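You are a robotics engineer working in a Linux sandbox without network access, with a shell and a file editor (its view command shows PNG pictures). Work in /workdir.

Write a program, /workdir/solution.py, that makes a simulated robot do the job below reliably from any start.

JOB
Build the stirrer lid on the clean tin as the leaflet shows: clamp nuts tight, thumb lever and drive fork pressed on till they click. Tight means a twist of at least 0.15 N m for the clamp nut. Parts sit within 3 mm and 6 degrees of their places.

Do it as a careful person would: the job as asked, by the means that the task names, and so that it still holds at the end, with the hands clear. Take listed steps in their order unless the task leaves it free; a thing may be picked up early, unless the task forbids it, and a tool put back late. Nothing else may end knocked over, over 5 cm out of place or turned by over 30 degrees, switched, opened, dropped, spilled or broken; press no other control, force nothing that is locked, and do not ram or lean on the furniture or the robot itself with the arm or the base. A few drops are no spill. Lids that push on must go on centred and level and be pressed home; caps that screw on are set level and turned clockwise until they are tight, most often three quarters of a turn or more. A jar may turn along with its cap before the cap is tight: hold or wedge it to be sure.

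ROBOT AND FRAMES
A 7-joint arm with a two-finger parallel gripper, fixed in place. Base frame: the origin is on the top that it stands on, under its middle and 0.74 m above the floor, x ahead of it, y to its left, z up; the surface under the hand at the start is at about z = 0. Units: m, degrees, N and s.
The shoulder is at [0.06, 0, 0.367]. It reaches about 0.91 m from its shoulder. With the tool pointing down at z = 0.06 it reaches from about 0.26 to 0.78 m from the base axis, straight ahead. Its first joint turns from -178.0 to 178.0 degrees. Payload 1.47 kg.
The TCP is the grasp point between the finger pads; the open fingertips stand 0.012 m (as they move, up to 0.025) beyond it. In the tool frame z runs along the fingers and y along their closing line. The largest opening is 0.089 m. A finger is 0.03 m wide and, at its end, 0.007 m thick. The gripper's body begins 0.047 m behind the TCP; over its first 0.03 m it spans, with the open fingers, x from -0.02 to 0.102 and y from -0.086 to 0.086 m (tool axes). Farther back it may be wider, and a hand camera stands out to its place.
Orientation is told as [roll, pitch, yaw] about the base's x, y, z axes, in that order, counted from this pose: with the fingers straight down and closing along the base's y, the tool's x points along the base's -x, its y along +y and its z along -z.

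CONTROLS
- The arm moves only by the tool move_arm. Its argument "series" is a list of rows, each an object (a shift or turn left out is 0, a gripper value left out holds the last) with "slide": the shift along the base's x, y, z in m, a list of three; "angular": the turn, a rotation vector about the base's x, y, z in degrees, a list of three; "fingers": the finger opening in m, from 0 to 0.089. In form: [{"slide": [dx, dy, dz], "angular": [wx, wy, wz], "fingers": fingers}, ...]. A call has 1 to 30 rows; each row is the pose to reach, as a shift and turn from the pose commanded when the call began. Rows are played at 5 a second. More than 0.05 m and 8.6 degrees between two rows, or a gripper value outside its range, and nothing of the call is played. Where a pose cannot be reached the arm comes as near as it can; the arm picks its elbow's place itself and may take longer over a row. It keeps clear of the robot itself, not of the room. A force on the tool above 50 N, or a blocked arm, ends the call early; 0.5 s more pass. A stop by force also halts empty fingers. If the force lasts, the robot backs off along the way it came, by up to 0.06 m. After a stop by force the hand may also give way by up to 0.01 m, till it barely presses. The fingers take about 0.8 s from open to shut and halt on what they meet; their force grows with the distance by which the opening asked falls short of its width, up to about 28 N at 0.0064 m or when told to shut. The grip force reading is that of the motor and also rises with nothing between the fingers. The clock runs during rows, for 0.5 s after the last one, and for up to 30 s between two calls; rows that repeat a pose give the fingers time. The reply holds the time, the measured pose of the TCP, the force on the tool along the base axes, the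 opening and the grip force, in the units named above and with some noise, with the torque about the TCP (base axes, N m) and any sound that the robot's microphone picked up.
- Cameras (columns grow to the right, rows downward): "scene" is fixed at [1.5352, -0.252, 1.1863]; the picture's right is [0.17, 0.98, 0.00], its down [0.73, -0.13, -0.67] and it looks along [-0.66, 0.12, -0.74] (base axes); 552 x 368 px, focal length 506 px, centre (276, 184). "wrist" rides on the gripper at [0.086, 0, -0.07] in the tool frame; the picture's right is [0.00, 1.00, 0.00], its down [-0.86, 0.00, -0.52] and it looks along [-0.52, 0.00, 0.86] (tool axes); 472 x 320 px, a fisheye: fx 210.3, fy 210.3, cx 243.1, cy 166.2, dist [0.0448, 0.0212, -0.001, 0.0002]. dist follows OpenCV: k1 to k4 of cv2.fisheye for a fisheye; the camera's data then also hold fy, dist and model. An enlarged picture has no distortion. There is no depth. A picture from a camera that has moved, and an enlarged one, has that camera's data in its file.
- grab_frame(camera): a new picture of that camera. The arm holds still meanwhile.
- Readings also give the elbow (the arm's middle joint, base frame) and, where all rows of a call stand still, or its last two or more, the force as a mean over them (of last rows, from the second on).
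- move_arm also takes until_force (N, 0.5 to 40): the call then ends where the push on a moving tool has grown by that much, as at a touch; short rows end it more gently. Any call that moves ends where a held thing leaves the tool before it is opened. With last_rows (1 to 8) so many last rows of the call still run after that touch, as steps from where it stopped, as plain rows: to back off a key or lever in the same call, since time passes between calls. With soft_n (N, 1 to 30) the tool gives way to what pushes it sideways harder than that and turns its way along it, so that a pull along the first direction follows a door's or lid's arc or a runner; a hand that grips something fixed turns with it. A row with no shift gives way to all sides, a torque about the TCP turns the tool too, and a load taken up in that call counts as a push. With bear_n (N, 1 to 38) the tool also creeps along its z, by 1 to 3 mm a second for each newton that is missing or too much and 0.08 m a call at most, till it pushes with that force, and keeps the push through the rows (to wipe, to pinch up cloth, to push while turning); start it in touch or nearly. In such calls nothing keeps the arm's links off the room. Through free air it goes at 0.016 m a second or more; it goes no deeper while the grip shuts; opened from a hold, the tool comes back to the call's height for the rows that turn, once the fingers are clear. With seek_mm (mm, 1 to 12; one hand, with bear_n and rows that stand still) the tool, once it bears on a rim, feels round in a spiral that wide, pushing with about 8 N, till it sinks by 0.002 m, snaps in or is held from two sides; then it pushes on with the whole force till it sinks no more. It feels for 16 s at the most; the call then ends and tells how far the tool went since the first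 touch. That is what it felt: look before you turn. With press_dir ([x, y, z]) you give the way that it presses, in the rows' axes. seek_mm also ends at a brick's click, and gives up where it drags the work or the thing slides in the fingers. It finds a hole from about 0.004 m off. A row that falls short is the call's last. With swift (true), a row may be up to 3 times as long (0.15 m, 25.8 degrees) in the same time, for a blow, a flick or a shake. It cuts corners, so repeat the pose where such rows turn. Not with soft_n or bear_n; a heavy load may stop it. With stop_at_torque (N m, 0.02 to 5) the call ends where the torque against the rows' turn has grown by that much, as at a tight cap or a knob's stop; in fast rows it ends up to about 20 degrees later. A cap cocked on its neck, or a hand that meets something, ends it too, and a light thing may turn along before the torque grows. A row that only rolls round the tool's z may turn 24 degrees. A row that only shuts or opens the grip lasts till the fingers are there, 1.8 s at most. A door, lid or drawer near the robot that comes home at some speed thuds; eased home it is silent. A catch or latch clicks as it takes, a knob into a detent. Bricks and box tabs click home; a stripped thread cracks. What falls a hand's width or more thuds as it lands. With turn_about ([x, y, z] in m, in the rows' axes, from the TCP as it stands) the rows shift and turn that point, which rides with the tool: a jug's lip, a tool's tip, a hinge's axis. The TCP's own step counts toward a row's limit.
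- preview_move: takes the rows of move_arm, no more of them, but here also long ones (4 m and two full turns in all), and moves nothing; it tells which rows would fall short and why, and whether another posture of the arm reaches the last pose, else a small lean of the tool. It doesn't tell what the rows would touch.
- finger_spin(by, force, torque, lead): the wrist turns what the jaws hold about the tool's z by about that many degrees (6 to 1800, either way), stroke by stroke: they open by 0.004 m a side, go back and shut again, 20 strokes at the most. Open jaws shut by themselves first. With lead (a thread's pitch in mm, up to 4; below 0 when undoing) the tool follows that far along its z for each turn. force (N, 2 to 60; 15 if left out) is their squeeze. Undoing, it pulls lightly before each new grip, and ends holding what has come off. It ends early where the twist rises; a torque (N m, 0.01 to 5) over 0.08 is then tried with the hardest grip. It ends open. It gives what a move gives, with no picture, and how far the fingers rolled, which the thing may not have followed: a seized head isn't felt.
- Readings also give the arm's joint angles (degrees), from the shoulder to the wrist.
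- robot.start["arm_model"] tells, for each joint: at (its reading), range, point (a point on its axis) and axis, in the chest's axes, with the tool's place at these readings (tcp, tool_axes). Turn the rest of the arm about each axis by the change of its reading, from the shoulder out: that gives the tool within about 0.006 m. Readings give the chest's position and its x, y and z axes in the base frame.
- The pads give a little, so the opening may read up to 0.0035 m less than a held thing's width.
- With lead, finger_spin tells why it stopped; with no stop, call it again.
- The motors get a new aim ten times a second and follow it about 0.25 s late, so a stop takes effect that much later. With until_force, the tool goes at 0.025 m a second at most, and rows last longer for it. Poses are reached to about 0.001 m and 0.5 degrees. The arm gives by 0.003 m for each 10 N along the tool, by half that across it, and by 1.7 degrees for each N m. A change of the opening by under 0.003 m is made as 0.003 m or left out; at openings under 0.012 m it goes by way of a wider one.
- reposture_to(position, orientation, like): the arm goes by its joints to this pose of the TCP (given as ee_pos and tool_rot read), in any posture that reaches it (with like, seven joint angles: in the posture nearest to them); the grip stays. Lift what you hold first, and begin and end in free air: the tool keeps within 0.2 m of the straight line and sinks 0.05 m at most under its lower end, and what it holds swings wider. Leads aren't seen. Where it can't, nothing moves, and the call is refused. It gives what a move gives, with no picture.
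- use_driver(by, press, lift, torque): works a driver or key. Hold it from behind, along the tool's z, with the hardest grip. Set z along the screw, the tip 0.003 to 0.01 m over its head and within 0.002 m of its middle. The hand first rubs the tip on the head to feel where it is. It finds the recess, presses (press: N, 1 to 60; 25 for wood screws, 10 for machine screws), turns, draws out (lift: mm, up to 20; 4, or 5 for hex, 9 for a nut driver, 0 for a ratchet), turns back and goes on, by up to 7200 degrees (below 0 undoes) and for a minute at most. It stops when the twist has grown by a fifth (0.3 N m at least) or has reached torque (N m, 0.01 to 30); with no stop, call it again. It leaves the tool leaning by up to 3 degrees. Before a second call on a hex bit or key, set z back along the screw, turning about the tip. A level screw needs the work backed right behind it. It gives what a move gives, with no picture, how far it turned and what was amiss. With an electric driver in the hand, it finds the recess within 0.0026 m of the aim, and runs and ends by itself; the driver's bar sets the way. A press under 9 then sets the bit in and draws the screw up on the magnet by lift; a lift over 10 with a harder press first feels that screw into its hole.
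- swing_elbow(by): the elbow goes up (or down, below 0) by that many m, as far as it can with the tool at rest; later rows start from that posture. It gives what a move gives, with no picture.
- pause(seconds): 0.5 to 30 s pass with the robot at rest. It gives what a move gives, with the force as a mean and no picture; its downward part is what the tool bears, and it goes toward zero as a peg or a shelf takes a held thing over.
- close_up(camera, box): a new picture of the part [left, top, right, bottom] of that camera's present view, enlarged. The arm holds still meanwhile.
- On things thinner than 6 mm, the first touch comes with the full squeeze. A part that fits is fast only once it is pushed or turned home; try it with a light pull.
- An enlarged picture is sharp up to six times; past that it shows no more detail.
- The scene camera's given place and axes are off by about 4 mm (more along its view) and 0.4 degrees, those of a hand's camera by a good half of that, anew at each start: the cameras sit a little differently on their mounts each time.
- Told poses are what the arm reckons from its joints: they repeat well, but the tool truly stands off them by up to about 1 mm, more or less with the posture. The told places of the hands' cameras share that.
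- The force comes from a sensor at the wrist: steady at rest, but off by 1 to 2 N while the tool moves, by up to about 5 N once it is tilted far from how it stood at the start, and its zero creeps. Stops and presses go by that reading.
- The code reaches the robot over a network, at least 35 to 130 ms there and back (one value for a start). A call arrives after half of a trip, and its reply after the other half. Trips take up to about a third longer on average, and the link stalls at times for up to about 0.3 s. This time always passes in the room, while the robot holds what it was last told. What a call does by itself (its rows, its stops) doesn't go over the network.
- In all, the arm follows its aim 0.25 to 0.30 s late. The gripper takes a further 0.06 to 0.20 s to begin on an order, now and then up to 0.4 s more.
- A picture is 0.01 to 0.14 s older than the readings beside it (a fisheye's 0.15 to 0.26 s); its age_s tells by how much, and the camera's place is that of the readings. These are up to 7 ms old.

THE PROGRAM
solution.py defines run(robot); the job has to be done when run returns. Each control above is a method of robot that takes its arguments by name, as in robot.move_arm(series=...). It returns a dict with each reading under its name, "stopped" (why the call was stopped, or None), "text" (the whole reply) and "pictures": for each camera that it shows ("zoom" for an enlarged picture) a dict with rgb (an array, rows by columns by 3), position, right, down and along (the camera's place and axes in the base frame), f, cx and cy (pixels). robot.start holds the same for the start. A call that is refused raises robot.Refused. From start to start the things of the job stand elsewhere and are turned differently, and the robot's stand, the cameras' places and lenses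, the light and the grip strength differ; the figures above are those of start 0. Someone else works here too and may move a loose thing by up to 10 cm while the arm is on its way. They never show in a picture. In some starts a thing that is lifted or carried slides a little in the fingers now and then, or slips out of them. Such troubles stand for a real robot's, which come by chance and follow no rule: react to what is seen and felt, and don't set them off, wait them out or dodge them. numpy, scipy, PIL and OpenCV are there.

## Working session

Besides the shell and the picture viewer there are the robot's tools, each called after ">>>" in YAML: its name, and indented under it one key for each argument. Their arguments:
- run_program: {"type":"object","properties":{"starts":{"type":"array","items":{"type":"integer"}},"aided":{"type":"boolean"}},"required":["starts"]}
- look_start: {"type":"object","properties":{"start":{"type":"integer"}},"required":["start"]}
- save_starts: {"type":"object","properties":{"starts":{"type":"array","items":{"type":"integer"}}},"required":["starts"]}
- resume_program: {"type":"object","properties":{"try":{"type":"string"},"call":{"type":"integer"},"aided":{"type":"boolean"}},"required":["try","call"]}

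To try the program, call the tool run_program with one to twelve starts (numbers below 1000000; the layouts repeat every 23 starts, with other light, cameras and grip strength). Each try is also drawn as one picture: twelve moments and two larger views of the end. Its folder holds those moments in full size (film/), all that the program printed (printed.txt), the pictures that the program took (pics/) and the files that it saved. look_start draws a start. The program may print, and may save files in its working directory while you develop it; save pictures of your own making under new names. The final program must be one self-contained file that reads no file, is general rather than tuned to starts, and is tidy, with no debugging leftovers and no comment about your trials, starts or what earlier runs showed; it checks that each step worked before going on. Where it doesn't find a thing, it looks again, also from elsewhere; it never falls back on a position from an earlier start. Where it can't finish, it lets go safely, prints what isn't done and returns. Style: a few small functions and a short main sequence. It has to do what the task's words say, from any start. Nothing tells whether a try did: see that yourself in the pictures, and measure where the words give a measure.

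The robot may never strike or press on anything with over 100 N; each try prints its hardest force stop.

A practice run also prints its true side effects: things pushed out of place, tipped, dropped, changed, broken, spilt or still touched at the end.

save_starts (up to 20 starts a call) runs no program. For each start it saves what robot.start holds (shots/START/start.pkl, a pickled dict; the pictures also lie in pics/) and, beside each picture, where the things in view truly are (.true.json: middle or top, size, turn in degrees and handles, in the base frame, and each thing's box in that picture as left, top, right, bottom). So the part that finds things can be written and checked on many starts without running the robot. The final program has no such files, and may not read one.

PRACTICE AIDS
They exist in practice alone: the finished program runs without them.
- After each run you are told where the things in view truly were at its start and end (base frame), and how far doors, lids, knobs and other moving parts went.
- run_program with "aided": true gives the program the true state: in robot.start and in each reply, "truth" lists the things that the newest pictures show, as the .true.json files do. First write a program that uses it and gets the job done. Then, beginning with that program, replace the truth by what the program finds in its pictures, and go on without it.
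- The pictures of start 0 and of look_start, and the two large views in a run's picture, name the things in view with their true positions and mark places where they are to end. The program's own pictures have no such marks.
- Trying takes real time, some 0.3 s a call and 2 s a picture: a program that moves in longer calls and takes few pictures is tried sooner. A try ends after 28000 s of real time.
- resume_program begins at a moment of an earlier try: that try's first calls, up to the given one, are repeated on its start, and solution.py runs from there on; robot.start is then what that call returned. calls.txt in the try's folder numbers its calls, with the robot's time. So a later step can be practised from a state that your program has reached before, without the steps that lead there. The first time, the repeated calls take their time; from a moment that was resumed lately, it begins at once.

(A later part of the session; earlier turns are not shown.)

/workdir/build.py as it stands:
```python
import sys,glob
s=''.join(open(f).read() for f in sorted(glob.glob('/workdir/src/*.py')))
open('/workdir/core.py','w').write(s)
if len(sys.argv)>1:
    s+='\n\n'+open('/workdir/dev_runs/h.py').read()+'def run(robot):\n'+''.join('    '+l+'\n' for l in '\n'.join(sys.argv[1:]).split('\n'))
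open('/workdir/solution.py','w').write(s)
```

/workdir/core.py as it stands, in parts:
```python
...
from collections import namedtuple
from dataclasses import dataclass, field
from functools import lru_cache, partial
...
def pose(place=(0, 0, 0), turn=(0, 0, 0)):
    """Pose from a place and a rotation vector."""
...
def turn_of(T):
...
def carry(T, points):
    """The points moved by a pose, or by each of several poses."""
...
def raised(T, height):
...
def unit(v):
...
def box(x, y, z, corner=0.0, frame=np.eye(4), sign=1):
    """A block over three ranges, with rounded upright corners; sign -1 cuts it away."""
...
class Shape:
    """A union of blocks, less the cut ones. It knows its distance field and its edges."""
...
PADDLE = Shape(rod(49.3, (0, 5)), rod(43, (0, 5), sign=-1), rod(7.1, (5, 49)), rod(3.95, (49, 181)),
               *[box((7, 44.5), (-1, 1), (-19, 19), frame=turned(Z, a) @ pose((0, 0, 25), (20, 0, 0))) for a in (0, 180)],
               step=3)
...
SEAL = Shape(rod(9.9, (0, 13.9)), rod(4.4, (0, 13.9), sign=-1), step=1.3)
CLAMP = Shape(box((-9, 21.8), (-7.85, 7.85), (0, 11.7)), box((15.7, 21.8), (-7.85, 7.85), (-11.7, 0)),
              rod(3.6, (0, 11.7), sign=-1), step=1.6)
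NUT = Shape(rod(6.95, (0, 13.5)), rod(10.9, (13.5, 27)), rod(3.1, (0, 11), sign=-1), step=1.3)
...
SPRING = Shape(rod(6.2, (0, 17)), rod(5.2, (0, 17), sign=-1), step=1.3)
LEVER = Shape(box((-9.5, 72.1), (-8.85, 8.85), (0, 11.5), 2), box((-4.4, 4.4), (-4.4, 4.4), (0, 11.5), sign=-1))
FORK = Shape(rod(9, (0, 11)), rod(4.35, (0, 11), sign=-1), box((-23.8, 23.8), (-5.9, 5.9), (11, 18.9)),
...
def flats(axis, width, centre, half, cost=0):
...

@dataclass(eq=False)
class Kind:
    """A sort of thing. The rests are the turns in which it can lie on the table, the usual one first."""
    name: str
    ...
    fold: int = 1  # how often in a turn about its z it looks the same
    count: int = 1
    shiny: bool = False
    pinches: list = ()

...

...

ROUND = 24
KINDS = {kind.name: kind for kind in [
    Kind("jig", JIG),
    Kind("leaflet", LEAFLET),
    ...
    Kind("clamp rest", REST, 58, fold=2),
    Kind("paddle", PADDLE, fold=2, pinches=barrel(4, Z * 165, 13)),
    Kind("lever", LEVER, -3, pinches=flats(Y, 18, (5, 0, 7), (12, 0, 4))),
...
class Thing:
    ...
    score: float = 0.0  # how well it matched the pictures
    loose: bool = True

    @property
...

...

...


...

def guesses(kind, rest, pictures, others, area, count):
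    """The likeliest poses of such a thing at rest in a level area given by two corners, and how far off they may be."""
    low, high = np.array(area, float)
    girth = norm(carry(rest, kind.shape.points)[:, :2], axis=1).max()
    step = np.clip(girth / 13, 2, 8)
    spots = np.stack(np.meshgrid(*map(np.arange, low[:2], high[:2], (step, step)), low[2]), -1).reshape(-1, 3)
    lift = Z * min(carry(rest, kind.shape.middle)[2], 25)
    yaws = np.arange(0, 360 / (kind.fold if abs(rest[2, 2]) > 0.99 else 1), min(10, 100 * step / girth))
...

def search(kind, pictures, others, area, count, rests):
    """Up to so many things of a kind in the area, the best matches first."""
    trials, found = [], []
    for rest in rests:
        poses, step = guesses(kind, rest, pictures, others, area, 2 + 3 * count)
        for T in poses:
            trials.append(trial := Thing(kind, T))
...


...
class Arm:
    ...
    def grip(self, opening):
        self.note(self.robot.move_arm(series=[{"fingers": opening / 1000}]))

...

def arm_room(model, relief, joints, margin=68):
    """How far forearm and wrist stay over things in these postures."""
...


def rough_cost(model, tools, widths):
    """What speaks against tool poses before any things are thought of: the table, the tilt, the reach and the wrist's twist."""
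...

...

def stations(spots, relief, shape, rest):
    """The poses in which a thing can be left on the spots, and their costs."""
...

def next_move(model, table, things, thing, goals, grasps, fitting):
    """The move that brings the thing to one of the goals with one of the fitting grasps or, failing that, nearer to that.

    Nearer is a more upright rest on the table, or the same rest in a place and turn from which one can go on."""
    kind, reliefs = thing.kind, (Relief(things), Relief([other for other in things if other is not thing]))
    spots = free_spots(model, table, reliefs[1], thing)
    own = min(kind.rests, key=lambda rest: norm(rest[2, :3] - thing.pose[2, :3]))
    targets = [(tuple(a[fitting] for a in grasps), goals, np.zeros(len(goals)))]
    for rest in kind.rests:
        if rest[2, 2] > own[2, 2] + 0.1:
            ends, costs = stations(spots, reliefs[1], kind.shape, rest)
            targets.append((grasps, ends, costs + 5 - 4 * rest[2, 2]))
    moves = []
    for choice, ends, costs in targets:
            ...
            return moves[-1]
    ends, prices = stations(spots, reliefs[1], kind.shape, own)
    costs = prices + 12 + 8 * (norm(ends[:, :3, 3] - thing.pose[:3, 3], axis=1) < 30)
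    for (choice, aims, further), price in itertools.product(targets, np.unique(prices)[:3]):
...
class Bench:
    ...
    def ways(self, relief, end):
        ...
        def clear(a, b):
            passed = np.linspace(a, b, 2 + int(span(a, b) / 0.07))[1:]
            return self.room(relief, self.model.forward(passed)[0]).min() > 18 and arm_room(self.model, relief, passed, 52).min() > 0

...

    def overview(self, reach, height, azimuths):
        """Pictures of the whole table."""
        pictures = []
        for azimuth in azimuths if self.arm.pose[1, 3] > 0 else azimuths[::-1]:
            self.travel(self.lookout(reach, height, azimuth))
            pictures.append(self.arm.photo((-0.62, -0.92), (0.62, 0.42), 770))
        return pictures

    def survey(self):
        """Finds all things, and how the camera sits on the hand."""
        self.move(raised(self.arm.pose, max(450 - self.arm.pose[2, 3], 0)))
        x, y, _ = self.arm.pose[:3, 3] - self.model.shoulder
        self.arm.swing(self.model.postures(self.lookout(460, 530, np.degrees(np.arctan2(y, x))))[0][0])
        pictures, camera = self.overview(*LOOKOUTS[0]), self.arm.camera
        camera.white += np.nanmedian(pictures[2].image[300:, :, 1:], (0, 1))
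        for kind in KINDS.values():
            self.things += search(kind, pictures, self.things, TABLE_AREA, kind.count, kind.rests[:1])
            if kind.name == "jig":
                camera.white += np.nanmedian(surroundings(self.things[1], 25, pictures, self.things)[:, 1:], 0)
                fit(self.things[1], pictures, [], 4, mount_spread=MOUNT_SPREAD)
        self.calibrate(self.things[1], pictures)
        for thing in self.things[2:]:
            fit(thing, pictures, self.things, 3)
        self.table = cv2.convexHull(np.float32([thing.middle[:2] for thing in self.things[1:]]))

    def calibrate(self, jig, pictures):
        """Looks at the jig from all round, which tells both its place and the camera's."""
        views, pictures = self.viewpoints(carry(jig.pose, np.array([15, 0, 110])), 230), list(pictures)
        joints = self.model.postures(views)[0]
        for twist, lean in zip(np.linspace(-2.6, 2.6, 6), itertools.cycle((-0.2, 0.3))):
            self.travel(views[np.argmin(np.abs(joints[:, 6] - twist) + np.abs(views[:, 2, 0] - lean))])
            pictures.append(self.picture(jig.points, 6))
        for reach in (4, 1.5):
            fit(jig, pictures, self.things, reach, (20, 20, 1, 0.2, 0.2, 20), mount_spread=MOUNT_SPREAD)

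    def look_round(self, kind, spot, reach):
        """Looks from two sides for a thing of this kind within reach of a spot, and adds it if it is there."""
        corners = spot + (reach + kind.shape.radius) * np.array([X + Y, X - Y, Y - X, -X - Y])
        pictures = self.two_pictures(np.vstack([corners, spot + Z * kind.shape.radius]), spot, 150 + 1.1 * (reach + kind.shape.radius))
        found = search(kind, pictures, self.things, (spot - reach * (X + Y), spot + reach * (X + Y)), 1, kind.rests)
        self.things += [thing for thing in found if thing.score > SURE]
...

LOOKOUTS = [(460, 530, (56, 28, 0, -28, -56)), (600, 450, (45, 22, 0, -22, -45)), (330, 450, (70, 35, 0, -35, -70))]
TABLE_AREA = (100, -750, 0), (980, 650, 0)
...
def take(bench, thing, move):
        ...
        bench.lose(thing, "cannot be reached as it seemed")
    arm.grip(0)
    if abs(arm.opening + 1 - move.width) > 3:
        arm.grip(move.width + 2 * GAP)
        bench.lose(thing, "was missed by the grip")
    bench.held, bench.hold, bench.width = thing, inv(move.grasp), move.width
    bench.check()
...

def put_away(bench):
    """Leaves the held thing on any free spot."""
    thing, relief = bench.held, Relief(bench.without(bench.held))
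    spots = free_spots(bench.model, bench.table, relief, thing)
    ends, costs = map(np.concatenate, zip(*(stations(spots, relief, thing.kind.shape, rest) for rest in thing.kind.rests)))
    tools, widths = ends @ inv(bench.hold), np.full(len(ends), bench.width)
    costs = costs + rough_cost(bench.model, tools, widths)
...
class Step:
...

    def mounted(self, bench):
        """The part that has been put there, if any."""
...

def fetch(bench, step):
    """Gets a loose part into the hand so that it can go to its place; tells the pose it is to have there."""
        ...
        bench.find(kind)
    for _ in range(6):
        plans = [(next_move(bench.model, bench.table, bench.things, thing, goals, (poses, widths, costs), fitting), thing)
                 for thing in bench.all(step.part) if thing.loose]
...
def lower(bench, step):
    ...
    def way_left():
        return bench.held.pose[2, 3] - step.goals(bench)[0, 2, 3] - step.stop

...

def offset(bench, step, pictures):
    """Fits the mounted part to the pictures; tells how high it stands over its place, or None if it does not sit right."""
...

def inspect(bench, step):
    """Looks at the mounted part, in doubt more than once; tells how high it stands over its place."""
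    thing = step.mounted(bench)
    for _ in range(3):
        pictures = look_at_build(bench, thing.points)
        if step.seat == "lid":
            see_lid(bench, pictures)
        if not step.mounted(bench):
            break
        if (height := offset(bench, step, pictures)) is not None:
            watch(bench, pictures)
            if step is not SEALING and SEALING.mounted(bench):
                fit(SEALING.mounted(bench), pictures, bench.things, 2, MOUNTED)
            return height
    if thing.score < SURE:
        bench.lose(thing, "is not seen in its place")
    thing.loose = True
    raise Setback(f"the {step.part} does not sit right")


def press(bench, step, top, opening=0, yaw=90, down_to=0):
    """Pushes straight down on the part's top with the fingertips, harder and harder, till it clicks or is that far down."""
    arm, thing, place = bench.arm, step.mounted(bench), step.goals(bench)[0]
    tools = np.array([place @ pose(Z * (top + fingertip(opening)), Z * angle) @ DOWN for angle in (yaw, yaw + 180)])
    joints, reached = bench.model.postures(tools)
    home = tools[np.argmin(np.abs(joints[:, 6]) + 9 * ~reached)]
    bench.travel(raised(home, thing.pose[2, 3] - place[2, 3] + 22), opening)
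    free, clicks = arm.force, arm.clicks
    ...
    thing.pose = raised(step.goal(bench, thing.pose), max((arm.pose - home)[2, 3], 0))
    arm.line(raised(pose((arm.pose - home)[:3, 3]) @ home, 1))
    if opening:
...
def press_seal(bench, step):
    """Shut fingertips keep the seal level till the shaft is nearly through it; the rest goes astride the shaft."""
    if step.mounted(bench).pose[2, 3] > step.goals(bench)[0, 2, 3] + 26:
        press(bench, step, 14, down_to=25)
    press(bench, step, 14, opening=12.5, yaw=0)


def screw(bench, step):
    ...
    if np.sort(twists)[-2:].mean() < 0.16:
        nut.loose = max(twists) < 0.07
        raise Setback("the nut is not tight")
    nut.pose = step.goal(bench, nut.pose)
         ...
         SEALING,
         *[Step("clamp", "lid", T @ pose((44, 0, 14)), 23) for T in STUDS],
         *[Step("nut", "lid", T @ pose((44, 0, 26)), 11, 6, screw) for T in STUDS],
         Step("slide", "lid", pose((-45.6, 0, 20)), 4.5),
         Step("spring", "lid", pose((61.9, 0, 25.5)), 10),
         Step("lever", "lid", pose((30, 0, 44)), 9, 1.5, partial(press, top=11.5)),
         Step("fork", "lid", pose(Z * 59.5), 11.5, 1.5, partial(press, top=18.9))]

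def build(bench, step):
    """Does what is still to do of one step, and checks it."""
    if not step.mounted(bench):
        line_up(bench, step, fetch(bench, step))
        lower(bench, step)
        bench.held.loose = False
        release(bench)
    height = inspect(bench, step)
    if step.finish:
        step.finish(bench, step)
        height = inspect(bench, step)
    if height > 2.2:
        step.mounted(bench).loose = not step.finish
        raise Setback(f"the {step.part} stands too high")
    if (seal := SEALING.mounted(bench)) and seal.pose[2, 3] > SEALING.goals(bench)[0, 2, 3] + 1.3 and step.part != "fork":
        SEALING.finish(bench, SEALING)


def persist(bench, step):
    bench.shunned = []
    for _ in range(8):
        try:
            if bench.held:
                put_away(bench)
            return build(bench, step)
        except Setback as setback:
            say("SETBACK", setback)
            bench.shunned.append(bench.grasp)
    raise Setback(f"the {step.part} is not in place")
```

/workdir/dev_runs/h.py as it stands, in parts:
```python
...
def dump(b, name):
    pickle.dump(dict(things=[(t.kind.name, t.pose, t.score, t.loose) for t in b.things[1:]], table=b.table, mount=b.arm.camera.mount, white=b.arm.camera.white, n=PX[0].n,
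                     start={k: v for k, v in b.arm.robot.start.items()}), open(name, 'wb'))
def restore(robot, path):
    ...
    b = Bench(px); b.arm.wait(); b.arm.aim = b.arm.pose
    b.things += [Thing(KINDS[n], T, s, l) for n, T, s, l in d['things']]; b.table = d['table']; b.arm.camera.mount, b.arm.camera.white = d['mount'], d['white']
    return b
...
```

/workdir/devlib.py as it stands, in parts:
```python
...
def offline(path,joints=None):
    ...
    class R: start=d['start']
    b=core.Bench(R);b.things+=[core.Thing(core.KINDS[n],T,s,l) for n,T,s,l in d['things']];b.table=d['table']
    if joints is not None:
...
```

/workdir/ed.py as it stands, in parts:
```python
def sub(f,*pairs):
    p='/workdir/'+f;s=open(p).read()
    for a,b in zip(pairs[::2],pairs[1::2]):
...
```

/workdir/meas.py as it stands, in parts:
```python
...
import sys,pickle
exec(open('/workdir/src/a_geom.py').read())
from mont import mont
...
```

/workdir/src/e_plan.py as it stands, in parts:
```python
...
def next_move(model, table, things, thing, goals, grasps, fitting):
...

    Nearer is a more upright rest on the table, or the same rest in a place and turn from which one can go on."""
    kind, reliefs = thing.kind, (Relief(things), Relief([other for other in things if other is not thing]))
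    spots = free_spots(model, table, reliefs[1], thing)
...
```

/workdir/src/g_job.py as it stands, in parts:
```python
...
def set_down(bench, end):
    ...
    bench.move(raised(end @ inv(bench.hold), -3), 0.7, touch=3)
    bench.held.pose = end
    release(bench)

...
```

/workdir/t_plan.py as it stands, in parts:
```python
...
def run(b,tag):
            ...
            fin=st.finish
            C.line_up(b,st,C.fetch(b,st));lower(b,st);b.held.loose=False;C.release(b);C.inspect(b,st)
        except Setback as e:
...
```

```bash
cd /workdir && cp -r src tmp/src_023 && grep -h "search jig" runs/02[23]*/detail.txt | cut -c1-80; cat > tmp/e1.py <<'E'
import sys;sys.path.insert(0,'/workdir')
from ed import *
# ---- models
sub('src/b_models.py',
'''LEVER = Shape(box((-9.5, 72.1), (-8.85, 8.85), (0, 11.5), 2), box((-4.4, 4.4), (-4.4, 4.4), (0, 11.5), sign=-1))''',
'''LEVER = Shape(box((-9.5, 72.1), (-8.85, 8.85), (0, 11.5), 2), box((-4.4, 4.4), (-4.4, 4.4), (0, 11.5), sign=-1),
              *[box((x - 0.7, x + 0.7), (-7, 7), (11.5, 12.2)) for x in range(50, 71, 4)])''',
'''    """A sort of thing. The rests are the turns in which it can lie on the table, the usual one first."""''',
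'''    """A sort of thing. The rests are the turns in which it can lie; from each the hand can bring it to an earlier one."""''',
'''    count: int = 1
    shiny''','''    count: int = 1
    usual: int = 0  # the rest in which it is laid out
    shiny''')
between('src/b_models.py','''    Kind("paddle"''','''@dataclass(eq=False)
class Thing''','''    Kind("paddle", PADDLE, None, [UPRIGHT, (0, -104.5, 0)], 2, pinches=barrel(4, Z * 165, 13) + barrel(4, Z * 130, 13, 3)),
    Kind("lever", LEVER, -3, [UPRIGHT, *SIDES, OVERTURNED],
         pinches=flats(Y, 18, (5, 0, 7), (12, 0, 4)) + flats(X, 82, (31.3, 0, 5.7), (0, 6, 5), 3)),
    Kind("seal", SEAL, 180, [UPRIGHT, LYING], ROUND, pinches=barrel(10, Z * 8.5, 4.5)),
    Kind("clamp", CLAMP, 48, [(0, -26, 0), (0, 90, 0), OVERTURNED, *SIDES], count=4,
         pinches=flats(Y, 16, (6, 0, 7.5), (12, 0, 3.5)) + flats(X, 31, (6.4, 0, 6), (0, 7, 5)) + flats(Z, 12, (0, 0, 6), (9, 7, 0))),
    Kind("nut", NUT, 78, [UPRIGHT, LYING, OVERTURNED], ROUND, 4, usual=1, shiny=True, pinches=barrel(11, Z * 22, 5)),
    Kind("slide", SLIDE, None, [UPRIGHT, (107, 0, 0), (0, 126, 0)], 2,
         pinches=flats(Y, 12, (0, 0, 17), (5, 0, 6)) + flats(X, 12.5, (0, 0, 17), (0, 4, 6))),
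    Kind("fork", FORK, None, [UPRIGHT, (100.5, 0, 0), OVERTURNED], 2, usual=1,
         pinches=flats(X, 48, (0, 0, 19), (0, 5, 7)) + flats(Y, 18, (0, 0, 7), (0, 0, 4)) + flats(X, 18, (0, 0, 5), (0, 0, 4), 2)),
    Kind("spring", SPRING, None, [UPRIGHT, LYING], ROUND, pinches=barrel(6.3, Z * 12, 5))]}


''')
sub('src/b_models.py','''ROUND = 24
''','''ROUND = 24
UPRIGHT, LYING, OVERTURNED, SIDES = (0, 0, 0), (0, -90, 0), (180, 0, 0), [(90, 0, 0), (-90, 0, 0)]
''','''    loose: bool = True
''','''    loose: bool = True  # not yet in its place
    fast: bool = False  # felt to be on its thread or pressed on, so that it must not be pulled
''')
# ---- vision
sub('src/c_vision.py',
'''def guesses(kind, rest, pictures, others, area, count):
    """The likeliest poses of such a thing at rest in a level area given by two corners, and how far off they may be."""
    low, high = np.array(area, float)
''','''def guesses(kind, rest, pictures, others, area, count, floor):
    """The likeliest poses of such a thing at rest in an area of the table given by two corners, and how far off they may be.

    With a relief as the floor, it may also lie on top of that."""
    low, high = np.array(area, float) * (1, 1, 0)
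''',
'''low[2]), -1).reshape(-1, 3)
''','''0), -1).reshape(-1, 3)
    if floor:
        spots = np.vstack([spots, (spots + Z * floor.under(spots, 3)[:, None])[floor.under(spots, 3) > 3]])
''',
'''def search(kind, pictures, others, area, count, rests):
    """Up to so many things of a kind in the area, the best matches first."""
    trials, found = [], []
    for rest in rests:
        poses, step = guesses(kind, rest, pictures, others, area, 2 + 3 * count)
''','''def search(kind, pictures, others, area, count, fallen=False):
    """Up to so many things of a kind in the area, the best matches first. Fallen ones may lie anyhow, and on other things."""
    trials, found = [], []
    floor = Relief([other for other in others if other.kind.name != "leaflet"]) if fallen else None
    for rest in kind.rests if fallen else [kind.rests[kind.usual]]:
        poses, step = guesses(kind, rest, pictures, others, area, 2 + 3 * count, floor)
''')
# ---- arm
sub('src/d_arm.py','''{"fingers": opening / 1000}''','''{"fingers": min(opening, 89) / 1000}''')
# ---- planning
between('src/e_plan.py','def arm_room','def rough_cost','''def arm_room(model, relief, joints, radius=55):
    """How far forearm and wrist stay over things in these postures."""
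    elbow, wrist = model.forward(joints)[1][:, [3, 5]].transpose(1, 0, 2)
    ways = unit(np.array(list(itertools.product((-1, 0, 1), (-1, 0, 1), (-1, 0)))))
    return relief.room(np.stack([elbow + share * (wrist - elbow) + radius * way for share in np.linspace(0, 1, 9) for way in ways], 1), 14)


''')
between('src/e_plan.py','def stations','def next_move','''def stations(spots, relief, kind, ranks):
    """The poses in which a thing can be left on the spots in some of its rests, and their costs."""
    choices = list(itertools.product(spots, range(0, 360, 20), ranks))
    poses = np.reshape([pose(spot, Z * yaw) @ kind.rests[rank] for (spot, _), yaw, rank in choices], (-1, 4, 4))
    clear = relief.under(carry(poses, kind.shape.points), 8).max(1) == 0
    return poses[clear], np.array([cost + 4 * (rank - min(ranks)) for (_, cost), _, rank in choices])[clear]


''')
sub('src/e_plan.py',
'''    Nearer is a more upright rest on the table''','''    Nearer is an earlier rest on the table''',
'''    own = min(kind.rests, key=lambda rest: norm(rest[2, :3] - thing.pose[2, :3]))
''','''    own = np.argmin([norm(rest[2, :3] - thing.pose[2, :3]) for rest in kind.rests])
''',
'''    for rest in kind.rests:
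        if rest[2, 2] > own[2, 2] + 0.1:
            ends, costs = stations(spots, reliefs[1], kind.shape, rest)
            targets.append((grasps, ends, costs + 5 - 4 * rest[2, 2]))
''','''    for rank in range(own):
        ends, costs = stations(spots, reliefs[1], kind, [rank])
        targets.append((grasps, ends, costs + 1 + 3 * rank))
''',
'stations(spots, reliefs[1], kind.shape, own)','stations(spots, reliefs[1], kind, [own])',
'costs = prices + 12 + 8 *','costs = prices + 9 + 3 * max(own, 1) + 8 *')
# ---- bench
sub('src/f_bench.py','passed, 52)','passed, 45)')
between('src/f_bench.py','    def overview','LOOKOUTS = ','''    def overview(self, reach, height, azimuths):
        """Pictures of the whole table, from those of the lookouts to which the arm finds a way."""
        pictures = []
        for azimuth in azimuths if self.arm.pose[1, 3] > 0 else azimuths[::-1]:
            with suppress(Setback):
                self.travel(self.lookout(reach, height, azimuth))
                pictures.append(self.arm.photo((-0.62, -0.92), (0.62, 0.42), 770))
        return pictures

    def find_jig(self):
        """Looks for the jig from one row of lookouts after another; tells it and the pictures that show it."""
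        camera = self.arm.camera
        for pictures in filter(None, itertools.starmap(self.overview, LOOKOUTS)):
            camera.white = np.nanmedian(pictures[len(pictures) // 2].image[300:, :, 1:], (0, 1))
            for jig in search(KINDS["jig"], pictures, self.things, TABLE_AREA, 1):
                camera.white += np.nanmedian(surroundings(jig, 25, pictures, self.things)[:, 1:], 0)
                if fit(jig, pictures, [], 4, mount_spread=MOUNT_SPREAD) > 0.2:
                    return jig, pictures
        raise Setback("the tin is nowhere to be seen")

    def survey(self):
        """Finds all things, and how the camera sits on the hand."""
        self.move(raised(self.arm.pose, max(450 - self.arm.pose[2, 3], 0)))
        x, y, _ = self.arm.pose[:3, 3] - self.model.shoulder
        self.arm.swing(self.model.postures(self.lookout(460, 530, np.degrees(np.arctan2(y, x))))[0][0])
        jig, pictures = self.find_jig()
        self.things.append(jig)
        for kind in list(KINDS.values())[1:]:
            self.things += search(kind, pictures, self.things, TABLE_AREA, kind.count)
        self.calibrate(jig, pictures)
        for thing in self.things[2:]:
            fit(thing, pictures, self.things, 3)
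        self.table = cv2.convexHull(np.float32([thing.middle[:2] for thing in self.things[1:]]))

    def calibrate(self, jig, pictures):
        """Looks at the jig from all round, which tells both its place and the camera's."""
        views, pictures = self.viewpoints(carry(jig.pose, np.array([15, 0, 110])), 230), list(pictures)
        joints, camera, first = self.model.postures(views)[0], self.arm.camera, jig.pose
        for twist, lean in zip(np.linspace(-2.6, 2.6, 6), itertools.cycle((-0.2, 0.3))):
            self.travel(views[np.argmin(np.abs(joints[:, 6] - twist) + np.abs(views[:, 2, 0] - lean))])
            pictures.append(self.picture(jig.points, 6))

        def trial(shift):
            camera.mount, jig.pose = pose(shift), first
            for reach in (6, 3, 1.5):
                fit(jig, pictures, self.things, reach, (20, 20, 1, 0.2, 0.2, 20), mount_spread=MOUNT_SPREAD)
            return jig.score, camera.mount, jig.pose

        camera.mount = pose()
        for size in (4, 2):
            shifts = camera.mount[:3, 3] + size * np.array(list(itertools.product((-1, 0, 1), (-1, 0, 1), [0])))
            _, camera.mount, jig.pose = max(map(trial, shifts), key=lambda result: result[0])

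    def look_round(self, kind, spot, reach):
        """Looks from two sides for a thing of this kind within reach of a spot, and adds it if it is there."""
        corners = spot + (reach + kind.shape.radius) * np.array([X + Y, X - Y, Y - X, -X - Y])
        pictures = self.two_pictures(np.vstack([corners, spot + Z * kind.shape.radius]), spot, 150 + 1.1 * (reach + kind.shape.radius))
        found = search(kind, pictures, self.things, (spot - reach * (X + Y), spot + reach * (X + Y)), 1, fallen=True)
        self.things += [thing for thing in found if thing.score > SURE]
        return any(thing.score > SURE for thing in found)

    def find(self, kind):
        """Finds a thing that is missing: near its last place, or else anywhere on the table."""
        with suppress(Setback):
            if kind in self.last_seen and self.look_round(kind, self.last_seen[kind] * (1, 1, 0), 115):
                return
        for pictures in filter(None, itertools.starmap(self.overview, LOOKOUTS)):
            for guess in search(kind, pictures, self.things, TABLE_AREA, 3, fallen=True):
                with suppress(Setback):
                    if self.look_round(kind, np.r_[guess.middle[:2], guess.points[:, 2].min()], 25):
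                        return
        raise Setback(f"a {kind.name} is nowhere to be seen")


''')
sub('src/a_geom.py','from dataclasses','from contextlib import suppress\nfrom dataclasses')
# ---- job
sub('src/g_job.py',
'''    spots = free_spots(bench.model, bench.table, relief, thing)
    ends, costs = map(np.concatenate, zip(*(stations(spots, relief, thing.kind.shape, rest) for rest in thing.kind.rests)))
''','''    ends, costs = parking(bench, thing, relief)
''',
'''def put_away(bench):''','''def parking(bench, thing, relief):
    """The poses in which a thing can be left out of the way, and their costs."""
    ends, costs = stations(free_spots(bench.model, bench.table, relief, thing), relief, thing.kind, range(len(thing.kind.rests)))
    if not len(ends):
        raise Setback(f"there is no room for the {thing.kind.name}")
    return ends, costs


def put_away(bench):''',
'''    def mounted(self, bench):''','''    def height(self, bench, thing):
        """How high the thing is over the place."""
        return thing.pose[2, 3] - self.goals(bench)[0, 2, 3]

    def mounted(self, bench):''',
'''def fetch(bench, step):''','''def make_room(bench, step):
    """Moves away the loose things that the hand could hardly get at once this part is in its place."""
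    placed = Thing(KINDS[step.part], step.goals(bench)[0])
    for thing in bench.things:
        if thing.loose and thing.kind.pinches and thing.kind is not placed.kind and Relief([placed]).under(thing.points, 68).any():
            later, grasps = Relief([*bench.things, placed]), grasps_of(thing.kind)
            chance = best_move(bench.model, (later, later), grasps, thing.pose, thing.pose[None], [0])
            if not chance or chance.cost > 6:
                if move := best_move(bench.model, (Relief(bench.things), later), grasps, thing.pose, *parking(bench, thing, later)):
                    take(bench, thing, move)
                    set_down(bench, move.end)


def fetch(bench, step):''',
'for _ in range(6):\n        plans','for _ in range(9):\n        plans',
'return bench.held.pose[2, 3] - step.goals(bench)[0, 2, 3] - step.stop','return step.height(bench, bench.held) - step.stop',
'''    arm.line(raised(pose((arm.pose - home)[:3, 3]) @ home, 1))''','''    arm.line(raised(pose((arm.pose - home)[:3, 3]) @ home, 1), 1.5)''',
'''raised(home, thing.pose[2, 3] - place[2, 3] + 22)''','''raised(home, step.height(bench, thing) + 22)''',
'''    if step.mounted(bench).pose[2, 3] > step.goals(bench)[0, 2, 3] + 26:
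        press(bench, step, 14, down_to=25)
    press(bench, step, 14, opening=12.5, yaw=0)
''','''    if step.height(bench, step.mounted(bench)) > 26:
        press(bench, step, 14, down_to=25)
    press(bench, step, 14, opening=12.5, yaw=0)
    step.mounted(bench).fast = True


def click_on(bench, step, top):
    """Presses the part on unless it has clicked already; one that will not click is to be set on afresh."""
    thing = step.mounted(bench)
    for _ in range(2):
        if not bench.arm.clicks:
            press(bench, step, top)
    thing.fast, thing.loose = bench.arm.clicks > 0, bench.arm.clicks == 0
    if thing.loose:
        raise Setback(f"the {step.part} does not click")
''',
'''        arm.grip(0)
        if arm.roll(280''','''        arm.grip(0)
        if arm.opening < 17:
            arm.grip(29)
            bench.lose(nut, "is not on its stud")
        if arm.roll(280''',
'''        nut.loose = max(twists) < 0.07
''','''        nut.fast, nut.loose = max(twists) >= 0.07, max(twists) < 0.07
''',
'pose((44, 0, 14)), 23)','pose((44, 0, 14.8)), 22.2)','pose((44, 0, 26)), 11, 6, screw)','pose((44, 0, 26.8)), 10.2, 6, screw)',
'partial(press, top','partial(click_on, top')
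between('src/g_job.py','def offset','def press(','''def inspect(bench, step):
    """Looks at the mounted part, in doubt more than once; tells how high it stands over its place."""
    thing = step.mounted(bench)
    for _ in range(3):
        pictures = look_at_build(bench, thing.points)
        if step.seat == "lid":
            see_lid(bench, pictures)
        goal = step.goal(bench, thing.pose)
        seen = best_fit(thing, [thing.pose, *(raised(goal, h) for h in {0, 3, step.stop, step.entry})], pictures, bench.things, MOUNTED)
        shift, turn = (inv(goal) @ seen.pose)[:3, 3], turn_of(inv(goal) @ seen.pose) * (1, 1, thing.kind.fold != ROUND)
        say("INSPECT", step.part, r1(shift), r1(turn), round(seen.score, 2))
        if seen.score > SURE and norm(shift[:2]) < 2.7 and norm(turn) < 5.8 and shift[2] < step.stop + 3:
            thing.pose = goal @ pose(shift, turn * Z)
            watch(bench, pictures)
            if step is not SEALING and SEALING.mounted(bench):
                fit(SEALING.mounted(bench), pictures, bench.things, 2, MOUNTED)
            return shift[2]
    if thing.fast:
        return step.height(bench, thing)
    if seen.score <= SURE:
        bench.lose(thing, "is not seen in its place")
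    thing.pose, thing.loose = seen.pose, True
    raise Setback(f"the {step.part} does not sit right")


''')
between('src/g_job.py','def build',None,'''def build(bench, step):
    """Does what is still to do of one step, and checks it."""
    if not step.mounted(bench):
        if step.part == "lid":
            make_room(bench, step)
        line_up(bench, step, fetch(bench, step))
        lower(bench, step)
        bench.held.loose, bench.held.fast = False, step.finish is screw or bench.arm.clicks > 0
        release(bench)
    height, thing = inspect(bench, step), step.mounted(bench)
    if step.finish:
        step.finish(bench, step)
        height = inspect(bench, step)
    if height > 2.3:
        thing.loose = not thing.fast
        raise Setback(f"the {step.part} stands too high")
    if (seal := SEALING.mounted(bench)) and SEALING.height(bench, seal) > 1.3 and step.part != "fork":
        press_seal(bench, SEALING)


def persist(bench, step):
    """Tries a step again after each setback, with another grasp if there is one."""
    bench.shunned, bench.arm.clicks = [], 0
    for _ in range(8):
        try:
            if bench.held:
                put_away(bench)
            return build(bench, step)
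        except Setback as setback:
            print(f"Trying again: {setback}.")
            say("SETBACK", setback)
            bench.shunned.append(bench.grasp)
    raise Setback(f"the {step.part} does not come to its place")


def withdraw(bench):
    """Leaves what the hand may still hold on the table, and takes the hand away."""
    with suppress(Setback):
        if bench.held:
            put_away(bench)
    with suppress(Setback):
        if bench.held:
            bench.move(raised(bench.arm.aim, -bench.held.points[:, 2].min() - 3), 2, touch=3)
            release(bench)
        bench.travel(bench.lookout(*LOOKOUTS[0][:2], 28))


def run(robot):
    bench, left = Bench(robot), list(STEPS)
    try:
        bench.survey()
        while left:
            persist(bench, left[0])
            left.pop(0)
    except (Setback, robot.Refused) as trouble:
        print(f"Giving up: {trouble}. Not done: {', '.join(step.part for step in left)}.")
    withdraw(bench)
''')
E
python3 tmp/e1.py && python3 build.py && cat > tmp/t.py <<'E'
import sys;sys.path.insert(0,'/workdir')
from devlib import *
from core import *
ims=[]
for f in (1041,1044,1062):
    p,t,T0,oth=load_fit(f'runs/023_start2/f{f}_lever.pkl');u=Thing(t.kind,t.pose.copy());s=fit(u,[p],oth,1)
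    v=Thing(t.kind,t.pose@pose((0,0,11.5),(180,0,0)));print(t.score,s,fit(v,[p],oth,1))
    im=draw(p,[u],2);h=im.shape[0];im=im[-int(h*.45):];ims.append(cv2.resize(im,None,fx=600/im.shape[0],fy=600/im.shape[0]))
cv2.imwrite('tmp/a.png',np.hstack([i[:600] for i in ims])[...,::-1])
E
./py tmp/t.py
```

```text
[32]   search jig [(0.3, [518.6, -96.6, 73.5])]
[32]   search jig [(0.33, [489.5, 5.0, 72.4])]
[32]   search jig [(0.35, [523.5, -34.1, 73.5])]
[32]   search jig [(0.28, [518.4, -96.6, 73.5])]
[32]   search jig [(0.35, [522.5, -31.6, 73.9])]
[32]   search jig [(0.44, [522.7, -101.1, 72.2])]
[32]   search jig [(0.51, [559.6, -135.2, 73.9])]
[32]   search jig [(0.32, [557.8, -67.0, 73.5])]
[32]   search jig [(0.5, [485.1, 9.6, 74.3])]
0.0 0.6507486985711326 0.6855289181178041
0.0 0.730636934689575 0.7109066721209326
0.0 0.7402534705855389 0.6546915765117386
```

View /workdir/tmp/a.png

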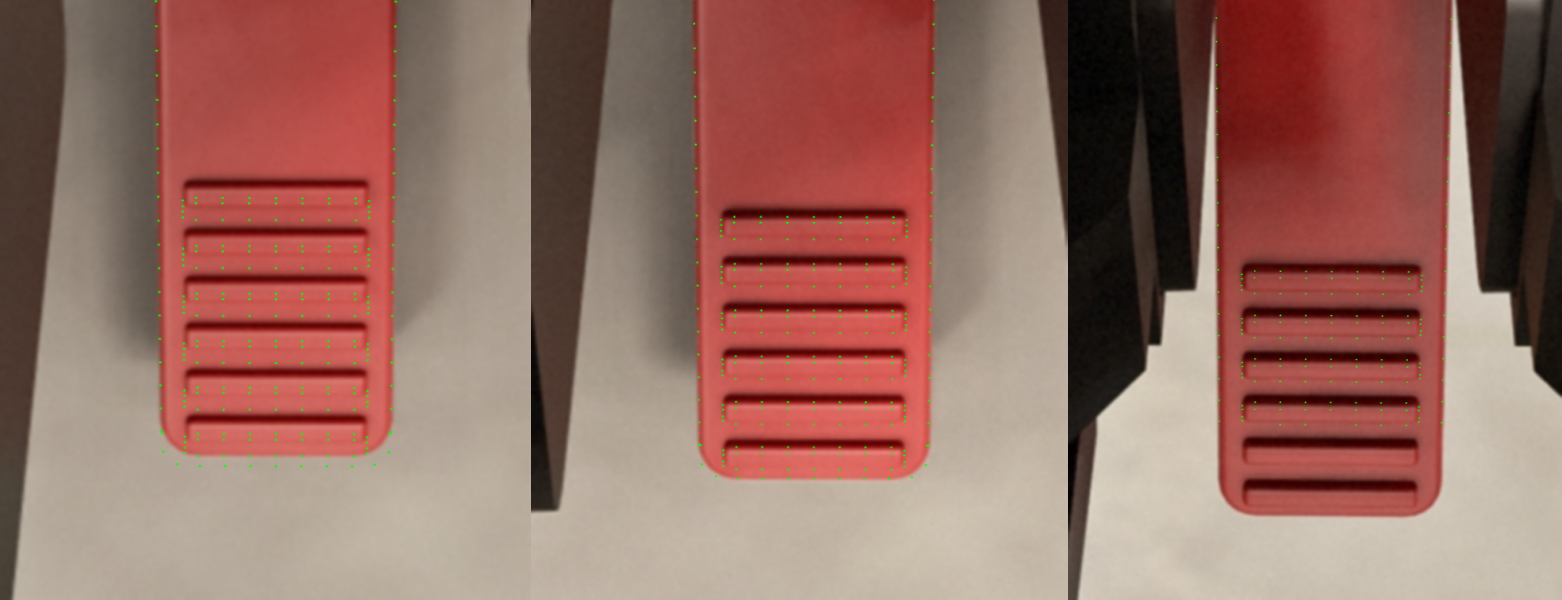

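```bash
cd /workdir && python3 - <<'E'
from ed import *
sub('src/b_models.py',''',
              *[box((x - 0.7, x + 0.7), (-7, 7), (11.5, 12.2)) for x in range(50, 71, 4)])''',')',
'[UPRIGHT, *SIDES, OVERTURNED]','[UPRIGHT, SIDES[0]]')
sub('dev_runs/h.py','t.score, t.loose) for t in b.things[1:]]','t.score, t.loose, t.fast) for t in b.things[1:]]',
"Thing(KINDS[n], T, s, l) for n, T, s, l in d['things']","Thing(KINDS[n], *a) for n, *a in d['things']")
sub('devlib.py',"core.Thing(core.KINDS[n],T,s,l) for n,T,s,l in d['things']","core.Thing(core.KINDS[n],*a) for n,*a in d['things']")
sub('t_plan.py',"            C.line_up(b,st","            if st.part=='lid': C.make_room(b,st)\n            C.line_up(b,st")
E
python3 build.py; cat > t_fall.py <<'E'
"""kinematic dry run: each kind from each rest at some places"""
from t_plan import *
rng=np.random.default_rng(int(sys.argv[1]))
for name in sys.argv[2:]:
  K=KINDS[name];k=[i for i,s in enumerate(STEPS) if s.part==name][-1]
  for rank in range(len(K.rests)):
    if rank==K.usual: continue
    for trial in range(2):
        b=world(int(rng.choice([0,1,2,3,4,5,6,8,9,10,11])))
        for st in STEPS[:k]:
            t=[t for t in b.all(st.part) if t.loose][0];t.pose=st.goals(b)[0];t.loose=False
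        t=[t for t in b.all(name) if t.loose][0];rel=Relief(b.without(t))
        for _ in range(99):
            T=pose(t.middle*(1,1,0)+rng.uniform(-30,30,3)*(1,1,0),Z*rng.uniform(0,360))@K.rests[rank]
            if rel.under(carry(T,K.shape.points),8).max()==0: break
        t.pose=T;OUT.clear();t0=time.time();m=r1(t.middle)
        try: C.line_up(b,STEPS[k],C.fetch(b,STEPS[k]))
        except Setback as e: OUT.append(f'!!{e}')
        print(name,rank,m,' '.join(OUT+LOGS),f'{time.time()-t0:.0f}s',flush=True);LOGS.clear()
E
(./py t_fall.py 1 clamp nut paddle > tmp/a.txt 2>&1 &  ./py t_fall.py 2 seal spring slide lever fork > tmp/b.txt 2>&1; ./py t_plan.py 7 >> tmp/b.txt 2>&1; wait); cat tmp/a.txt tmp/b.txt
```

```text
clamp 1 [423.0, 38.0, 15.4] c14t-20/-20 c13t-7/-7 c13t-7/-7 c13t-7/-7 c13t-7/-7 c13t-7/-7 c13t-7/-7 c13t-7/-7 c13t-7/-7 !!the clamp does not come upright 13s
clamp 1 [399.2, 33.5, 15.4] c13t-7/-7 c13t-7/-7 c13t-7/-7 c13t-7/-7 c13t-7/-7 c13t-7/-7 c13t-7/-7 c13t-7/-7 c13t-7/-7 !!the clamp does not come upright 13s
clamp 2 [427.6, 75.6, 11.7] c17t-11/-11 c16t-2/-2 c16t-2/-2 c16t-2/-2 c16t-2/-2 c16t-2/-2 c16t-2/-2 c16t-2/-2 c16t-2/-2 !!the clamp does not come upright 7s
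clamp 2 [358.3, 171.2, 11.7] c17t-11/-11 c18t-11/-11 c17t-11/-11 c17t-5/-5 c17t-2/-2 c17t-2/-2 c17t-2/-2 c17t-2/-2 c17t-2/-2 !!the clamp does not come upright 8s
clamp 3 [456.4, 46.0, 7.8] c15t-19/-19 c10t51/-39 c13t-7/-7 c13t-7/-7 c13t-7/-7 c13t-7/-7 c13t-7/-7 c13t-7/-7 c13t-7/-7 !!the clamp does not come upright 13s
clamp 3 [414.2, -2.1, 7.9] c16t-32/-32 c10t51/-39 c13t-7/-7 c13t-7/-7 c13t-7/-7 c13t-7/-7 c13t-7/-7 c13t-7/-7 c13t-7/-7 !!the clamp does not come upright 14s
clamp 4 [346.6, 193.6, 7.9] c9t-45/46 c13t0/0 c13t-7/-7 c12t-7/-7 c13t-7/-7 c12t-7/-7 c13t-7/-7 c12t-7/-7 c13t-7/-7 !!the clamp does not come upright 12s
clamp 4 [375.2, 130.5, 7.9] c14t-19/-19 c9t-45/46 c13t0/0 c12t0/0 c13t0/0 c12t0/0 c13t0/0 c12t0/0 c13t0/0 !!the clamp does not come upright 13s
nut 0 [299.2, -60.3, 13.5] c3t-13/-13 c0t0/0 4s
nut 0 [701.5, 116.0, 13.5] c0t0/0 0s
nut 2 [289.0, -48.6, 13.5] c18t-18/-18 c17t-5/-5 c16t-2/-2 c16t-2/-2 c16t-2/-2 c16t-2/-2 c16t-2/-2 c16t-2/-2 c16t-2/-2 !!the nut does not come upright 14s
nut 2 [498.1, -413.3, 13.5] c16t-2/-2 c17t-2/-2 c16t-2/-2 c16t-2/-2 c16t-2/-2 c16t-2/-2 c16t-2/-2 c16t-2/-2 c16t-2/-2 !!the nut does not come upright 12s
paddle 1 [770.5, -376.5, 31.2] !!no paddle can be gripped 1s
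paddle 1 [780.6, -352.9, 31.2] !!no paddle can be gripped 1s
seal 1 [320.1, 53.4, 9.9] c11t-1/-91 3s
seal 1 [610.2, -246.3, 9.9] c5t12/-78 3s
spring 1 [413.4, 158.9, 6.2] c6t-6/84 3s
spring 1 [559.6, 235.4, 6.2] c5t-1/-91 2s
slide 1 [589.6, 23.8, 9.2] c13t-4/-4 c13t-4/-4 c13t-4/-4 c13t-4/-4 c13t-4/-4 c13t-4/-4 c13t-4/-4 c13t-4/-4 c13t-4/-4 !!the slide does not come upright 7s
slide 1 [625.6, 23.6, 9.2] c14t4/4 c13t4/4 c13t4/4 c14t4/4 c13t4/4 c13t4/4 c13t4/4 c14t4/4 c13t4/4 !!the slide does not come upright 6s
slide 2 [475.4, 253.4, 12.2] !!no slide can be gripped 1s
slide 2 [432.9, 95.3, 12.2] !!no slide can be gripped 0s
lever 1 [715.7, -301.9, 8.9] c19t12/12 c16t-1/-1 c15t-1/-1 c15t-1/-1 c15t-1/-1 c15t-1/-1 c15t-1/-1 c15t-1/-1 c15t-1/-1 !!the lever does not come upright 8s
lever 1 [409.6, -125.8, 8.9] c16t-8/-8 c16t-8/-8 c16t-8/-8 c16t-8/-8 c16t-8/-8 c16t-8/-8 c16t-8/-8 c16t-8/-8 c16t-8/-8 !!the lever does not come upright 8s
fork 0 [555.8, -199.5, 14.6] c0t0/0 1s
fork 0 [569.4, -253.1, 14.6] c0t0/0 0s
fork 2 [825.8, -341.8, 14.6] c17t37/37 c10t-31/49 c5t-42/59 5s
fork 2 [779.1, -367.0, 14.6] c13t-31/49 c6t-29/72 3s
7 57s 133 lid c5t25/25 c3t26/26 6s; nut c5t-38/52 c3t-7/-7 c0t0/0 17s; nut c8t-8/-8 c6t58/-33 c4t-7/-7 c0t0/0 12s; nut c9t-7/-8 c5t58/-33 c0t0/0 4s; fork !!no fork can be gripped at [550.9, -138.0, 258.8] q[-20.0, 7.0, 0.0, 122.0, 19.0, 44.0, 107.0] 1s
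```

```bash
cd /workdir && cat runs/023_start[023456]/detail.txt runs/021*/detail.txt| python3 -c "
import sys,re,collections
D=collections.defaultdict(list);pl=[]
for l in sys.stdin:
    m=re.search(r'plan (\w+) .* c([\d.]+) w(\d+) t(\S+) to\[[^,]*, [^,]*, ([-\d.]+)',l)
    if m: pl.append((float(m[2]),m[1],m[4]+('G' if float(m[5])>100 or m[1]=='paddle' and float(m[5])>8 else '')+(' w'+m[3] if m[1] in('fork','lid') else '')))
    elif pl: c,n,t=min(pl);D[n].append(t);pl=[]
for n,v in D.items(): print(n,sorted(collections.Counter(v).items()))"
```

```text
paddle [('-6/-6G', 1), ('-7/-6G', 1), ('0/0G', 4)]
lid [('-13/-13G w26', 2), ('-33/-33G w26', 1), ('26/26G w16', 1), ('32/32G w26', 1), ('32/33G w6', 1)]
seal [('-19/-20G', 1), ('0/0G', 3), ('7/6G', 1), ('7/7G', 1)]
clamp [('-13/-39G', 2), ('-13/13G', 5), ('-19/6G', 1), ('-20/-20', 1), ('-32/-6G', 1), ('-6/-7G', 1), ('-7/-32G', 2), ('-7/-33G', 1), ('13/-13G', 2), ('13/39G', 1), ('19/-6G', 2), ('20/-6G', 1), ('20/-7G', 1), ('26/0G', 1), ('39/13G', 1), ('6/-19G', 1), ('6/-20G', 2)]
nut [('-1/-1', 1), ('-2/0G', 1), ('-20/-21', 1), ('-25/65', 9), ('-31/59', 1), ('-34/-34', 1), ('-38/52', 4), ('-44/46', 3), ('-45/46', 8), ('-5/-6', 1), ('-6/-6', 1), ('-7/-8', 2), ('0/0G', 26), ('27/27', 1), ('45/-46', 1), ('51/-39', 2), ('57/-33', 1)]
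slide [('-13/-13G', 2), ('0/0G', 4), ('13/13G', 2), ('6/6G', 2)]
spring [('-13/-13G', 1), ('-6/-6G', 2), ('-7/-7G', 1), ('0/0G', 1), ('32/32G', 1), ('6/0G', 1)]
lever [('-20/-20G', 1), ('-6/-6G', 1), ('-7/-7G', 1), ('0/0G', 1), ('19/20G', 1), ('6/6G', 1), ('7/6G', 1)]
fork [('-16/84G w48', 1), ('-23/78G w48', 1), ('-4/-4 w48', 1), ('-42/-43 w18', 1), ('10/-91G w48', 1), ('22/-78G w48', 1), ('29/-72G w48', 1), ('3/3 w48', 1), ('42/-59G w48', 1), ('49/49 w18', 1)]
```

```bash
cd /workdir && python3 - <<'E'
from ed import *
sub('src/e_plan.py','''    for rank in range(own):
        ends, costs = stations(spots, reliefs[1], kind, [rank])
        targets.append((grasps, ends, costs + 1 + 3 * rank))
''','''    for rank, drop in itertools.product(range(own), (0, 10, 22) if own > kind.usual else [0]):
        ends, costs = stations(spots, reliefs[1], kind, [rank])
        targets.append((grasps, raised(ends, drop), costs + 1 + 3 * rank + drop / 4))
''','costs = prices + 9 + 3 * max(own, 1) + 8 *','costs = prices + (25 if own > kind.usual else 12) + 8 *',
'''from which one can go on."""''','''from which one can go on.
    A thing that has fallen over may have to be let go a little above the table, for the fingers to fit under it."""''')
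sub('src/g_job.py','    bench.held.pose = end\n','    bench.held.pose = raised(end, -carry(end, bench.held.kind.shape.points)[:, 2].min())\n')
sub('src/b_models.py','''flats(X, 12.5, (0, 0, 17), (0, 4, 6))),''','''flats(X, 12.5, (0, 0, 17), (0, 4, 6))
         + flats(Y, 24, (0, 0, 2.3), (16, 0, 2), 4) + flats(X, 41, (0, 0, 2.3), (0, 10, 2), 4)),''')
E
python3 build.py; (./py t_fall.py 1 clamp nut paddle > tmp/a.txt 2>&1 &  ./py t_fall.py 2 seal spring slide lever fork > tmp/b.txt 2>&1; wait); cat tmp/a.txt tmp/b.txt
```

```text
clamp 1 [423.0, 38.0, 15.4] c24t-20/-20 c13t-45/72 c1t-20/6 6s
clamp 1 [399.2, 33.5, 15.4] c14t-45/72 c1t-20/6 3s
clamp 2 [427.6, 75.6, 11.7] c27t-11/-11 c26t-2/-2 c26t-2/-2 c26t-2/-2 c26t-2/-2 c26t-2/-2 c26t-2/-2 c26t-2/-2 c26t-2/-2 !!the clamp does not come upright 13s
clamp 2 [358.3, 171.2, 11.7] c27t-11/-11 c28t-11/-11 c27t-11/-11 c27t-5/-5 c27t-2/-2 c27t-2/-2 c27t-2/-2 c27t-2/-2 c27t-2/-2 !!the clamp does not come upright 14s
clamp 3 [456.4, 46.0, 7.8] c15t-19/-19 c10t51/-39 c13t-45/72 c1t-20/6 13s
clamp 3 [414.2, -2.1, 7.9] c16t-32/-32 c10t51/-39 c13t-45/72 c1t-20/6 13s
clamp 4 [346.6, 193.6, 7.9] c9t-45/46 c26t0/0 c20t0/0 c13t-45/72 c1t-20/7 13s
clamp 4 [375.2, 130.5, 7.9] c14t-19/-19 c9t-45/46 c26t0/0 c12t-45/72 c1t20/-6 14s
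nut 0 [299.2, -60.3, 13.5] c3t-13/-13 c0t0/0 5s
nut 0 [701.5, 116.0, 13.5] c0t0/0 1s
nut 2 [289.0, -48.6, 13.5] c15t-44/47 c6t-25/65 c0t0/0 8s
nut 2 [498.1, -413.3, 13.5] c16t-2/-2 c12t50/-40 c5t-45/46 c0t0/0 13s
paddle 1 [770.5, -376.5, 31.2] !!no paddle can be gripped 2s
paddle 1 [780.6, -352.9, 31.2] !!no paddle can be gripped 1s
seal 1 [320.1, 53.4, 9.9] c11t-1/-91 5s
seal 1 [610.2, -246.3, 9.9] c5t12/-78 4s
spring 1 [413.4, 158.9, 6.2] c6t-6/84 5s
spring 1 [559.6, 235.4, 6.2] c5t-1/-91 5s
slide 1 [589.6, 23.8, 9.2] c16t-4/-4 c16t-42/65 c0t0/0 5s
slide 1 [625.6, 23.6, 9.2] c17t-4/-4 c16t-42/65 c0t0/0 5s
slide 2 [475.4, 253.4, 12.2] c30t-3/-3 c29t4/4 c29t4/4 c30t4/4 c29t4/4 c29t4/4 c30t4/4 c29t4/4 c29t4/4 !!the slide does not come upright 23s
slide 2 [432.9, 95.3, 12.2] c31t-22/-22 c30t4/4 c29t4/4 c30t4/4 c29t4/4 c30t4/4 c29t4/4 c30t4/4 c29t4/4 !!the slide does not come upright 22s
lever 1 [715.7, -301.9, 8.9] c17t-25/65 c1t0/0 2s
lever 1 [409.6, -125.8, 8.9] c20t-14/-14 c13t58/-33 c0t0/0 5s
fork 0 [555.8, -199.5, 14.6] c0t0/0 1s
fork 0 [569.4, -253.1, 14.6] c0t0/0 1s
fork 2 [825.8, -341.8, 14.6] c17t37/37 c10t-44/36 c6t-29/72 12s
fork 2 [779.1, -367.0, 14.6] c10t50/-30 c5t29/-72 7s
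```

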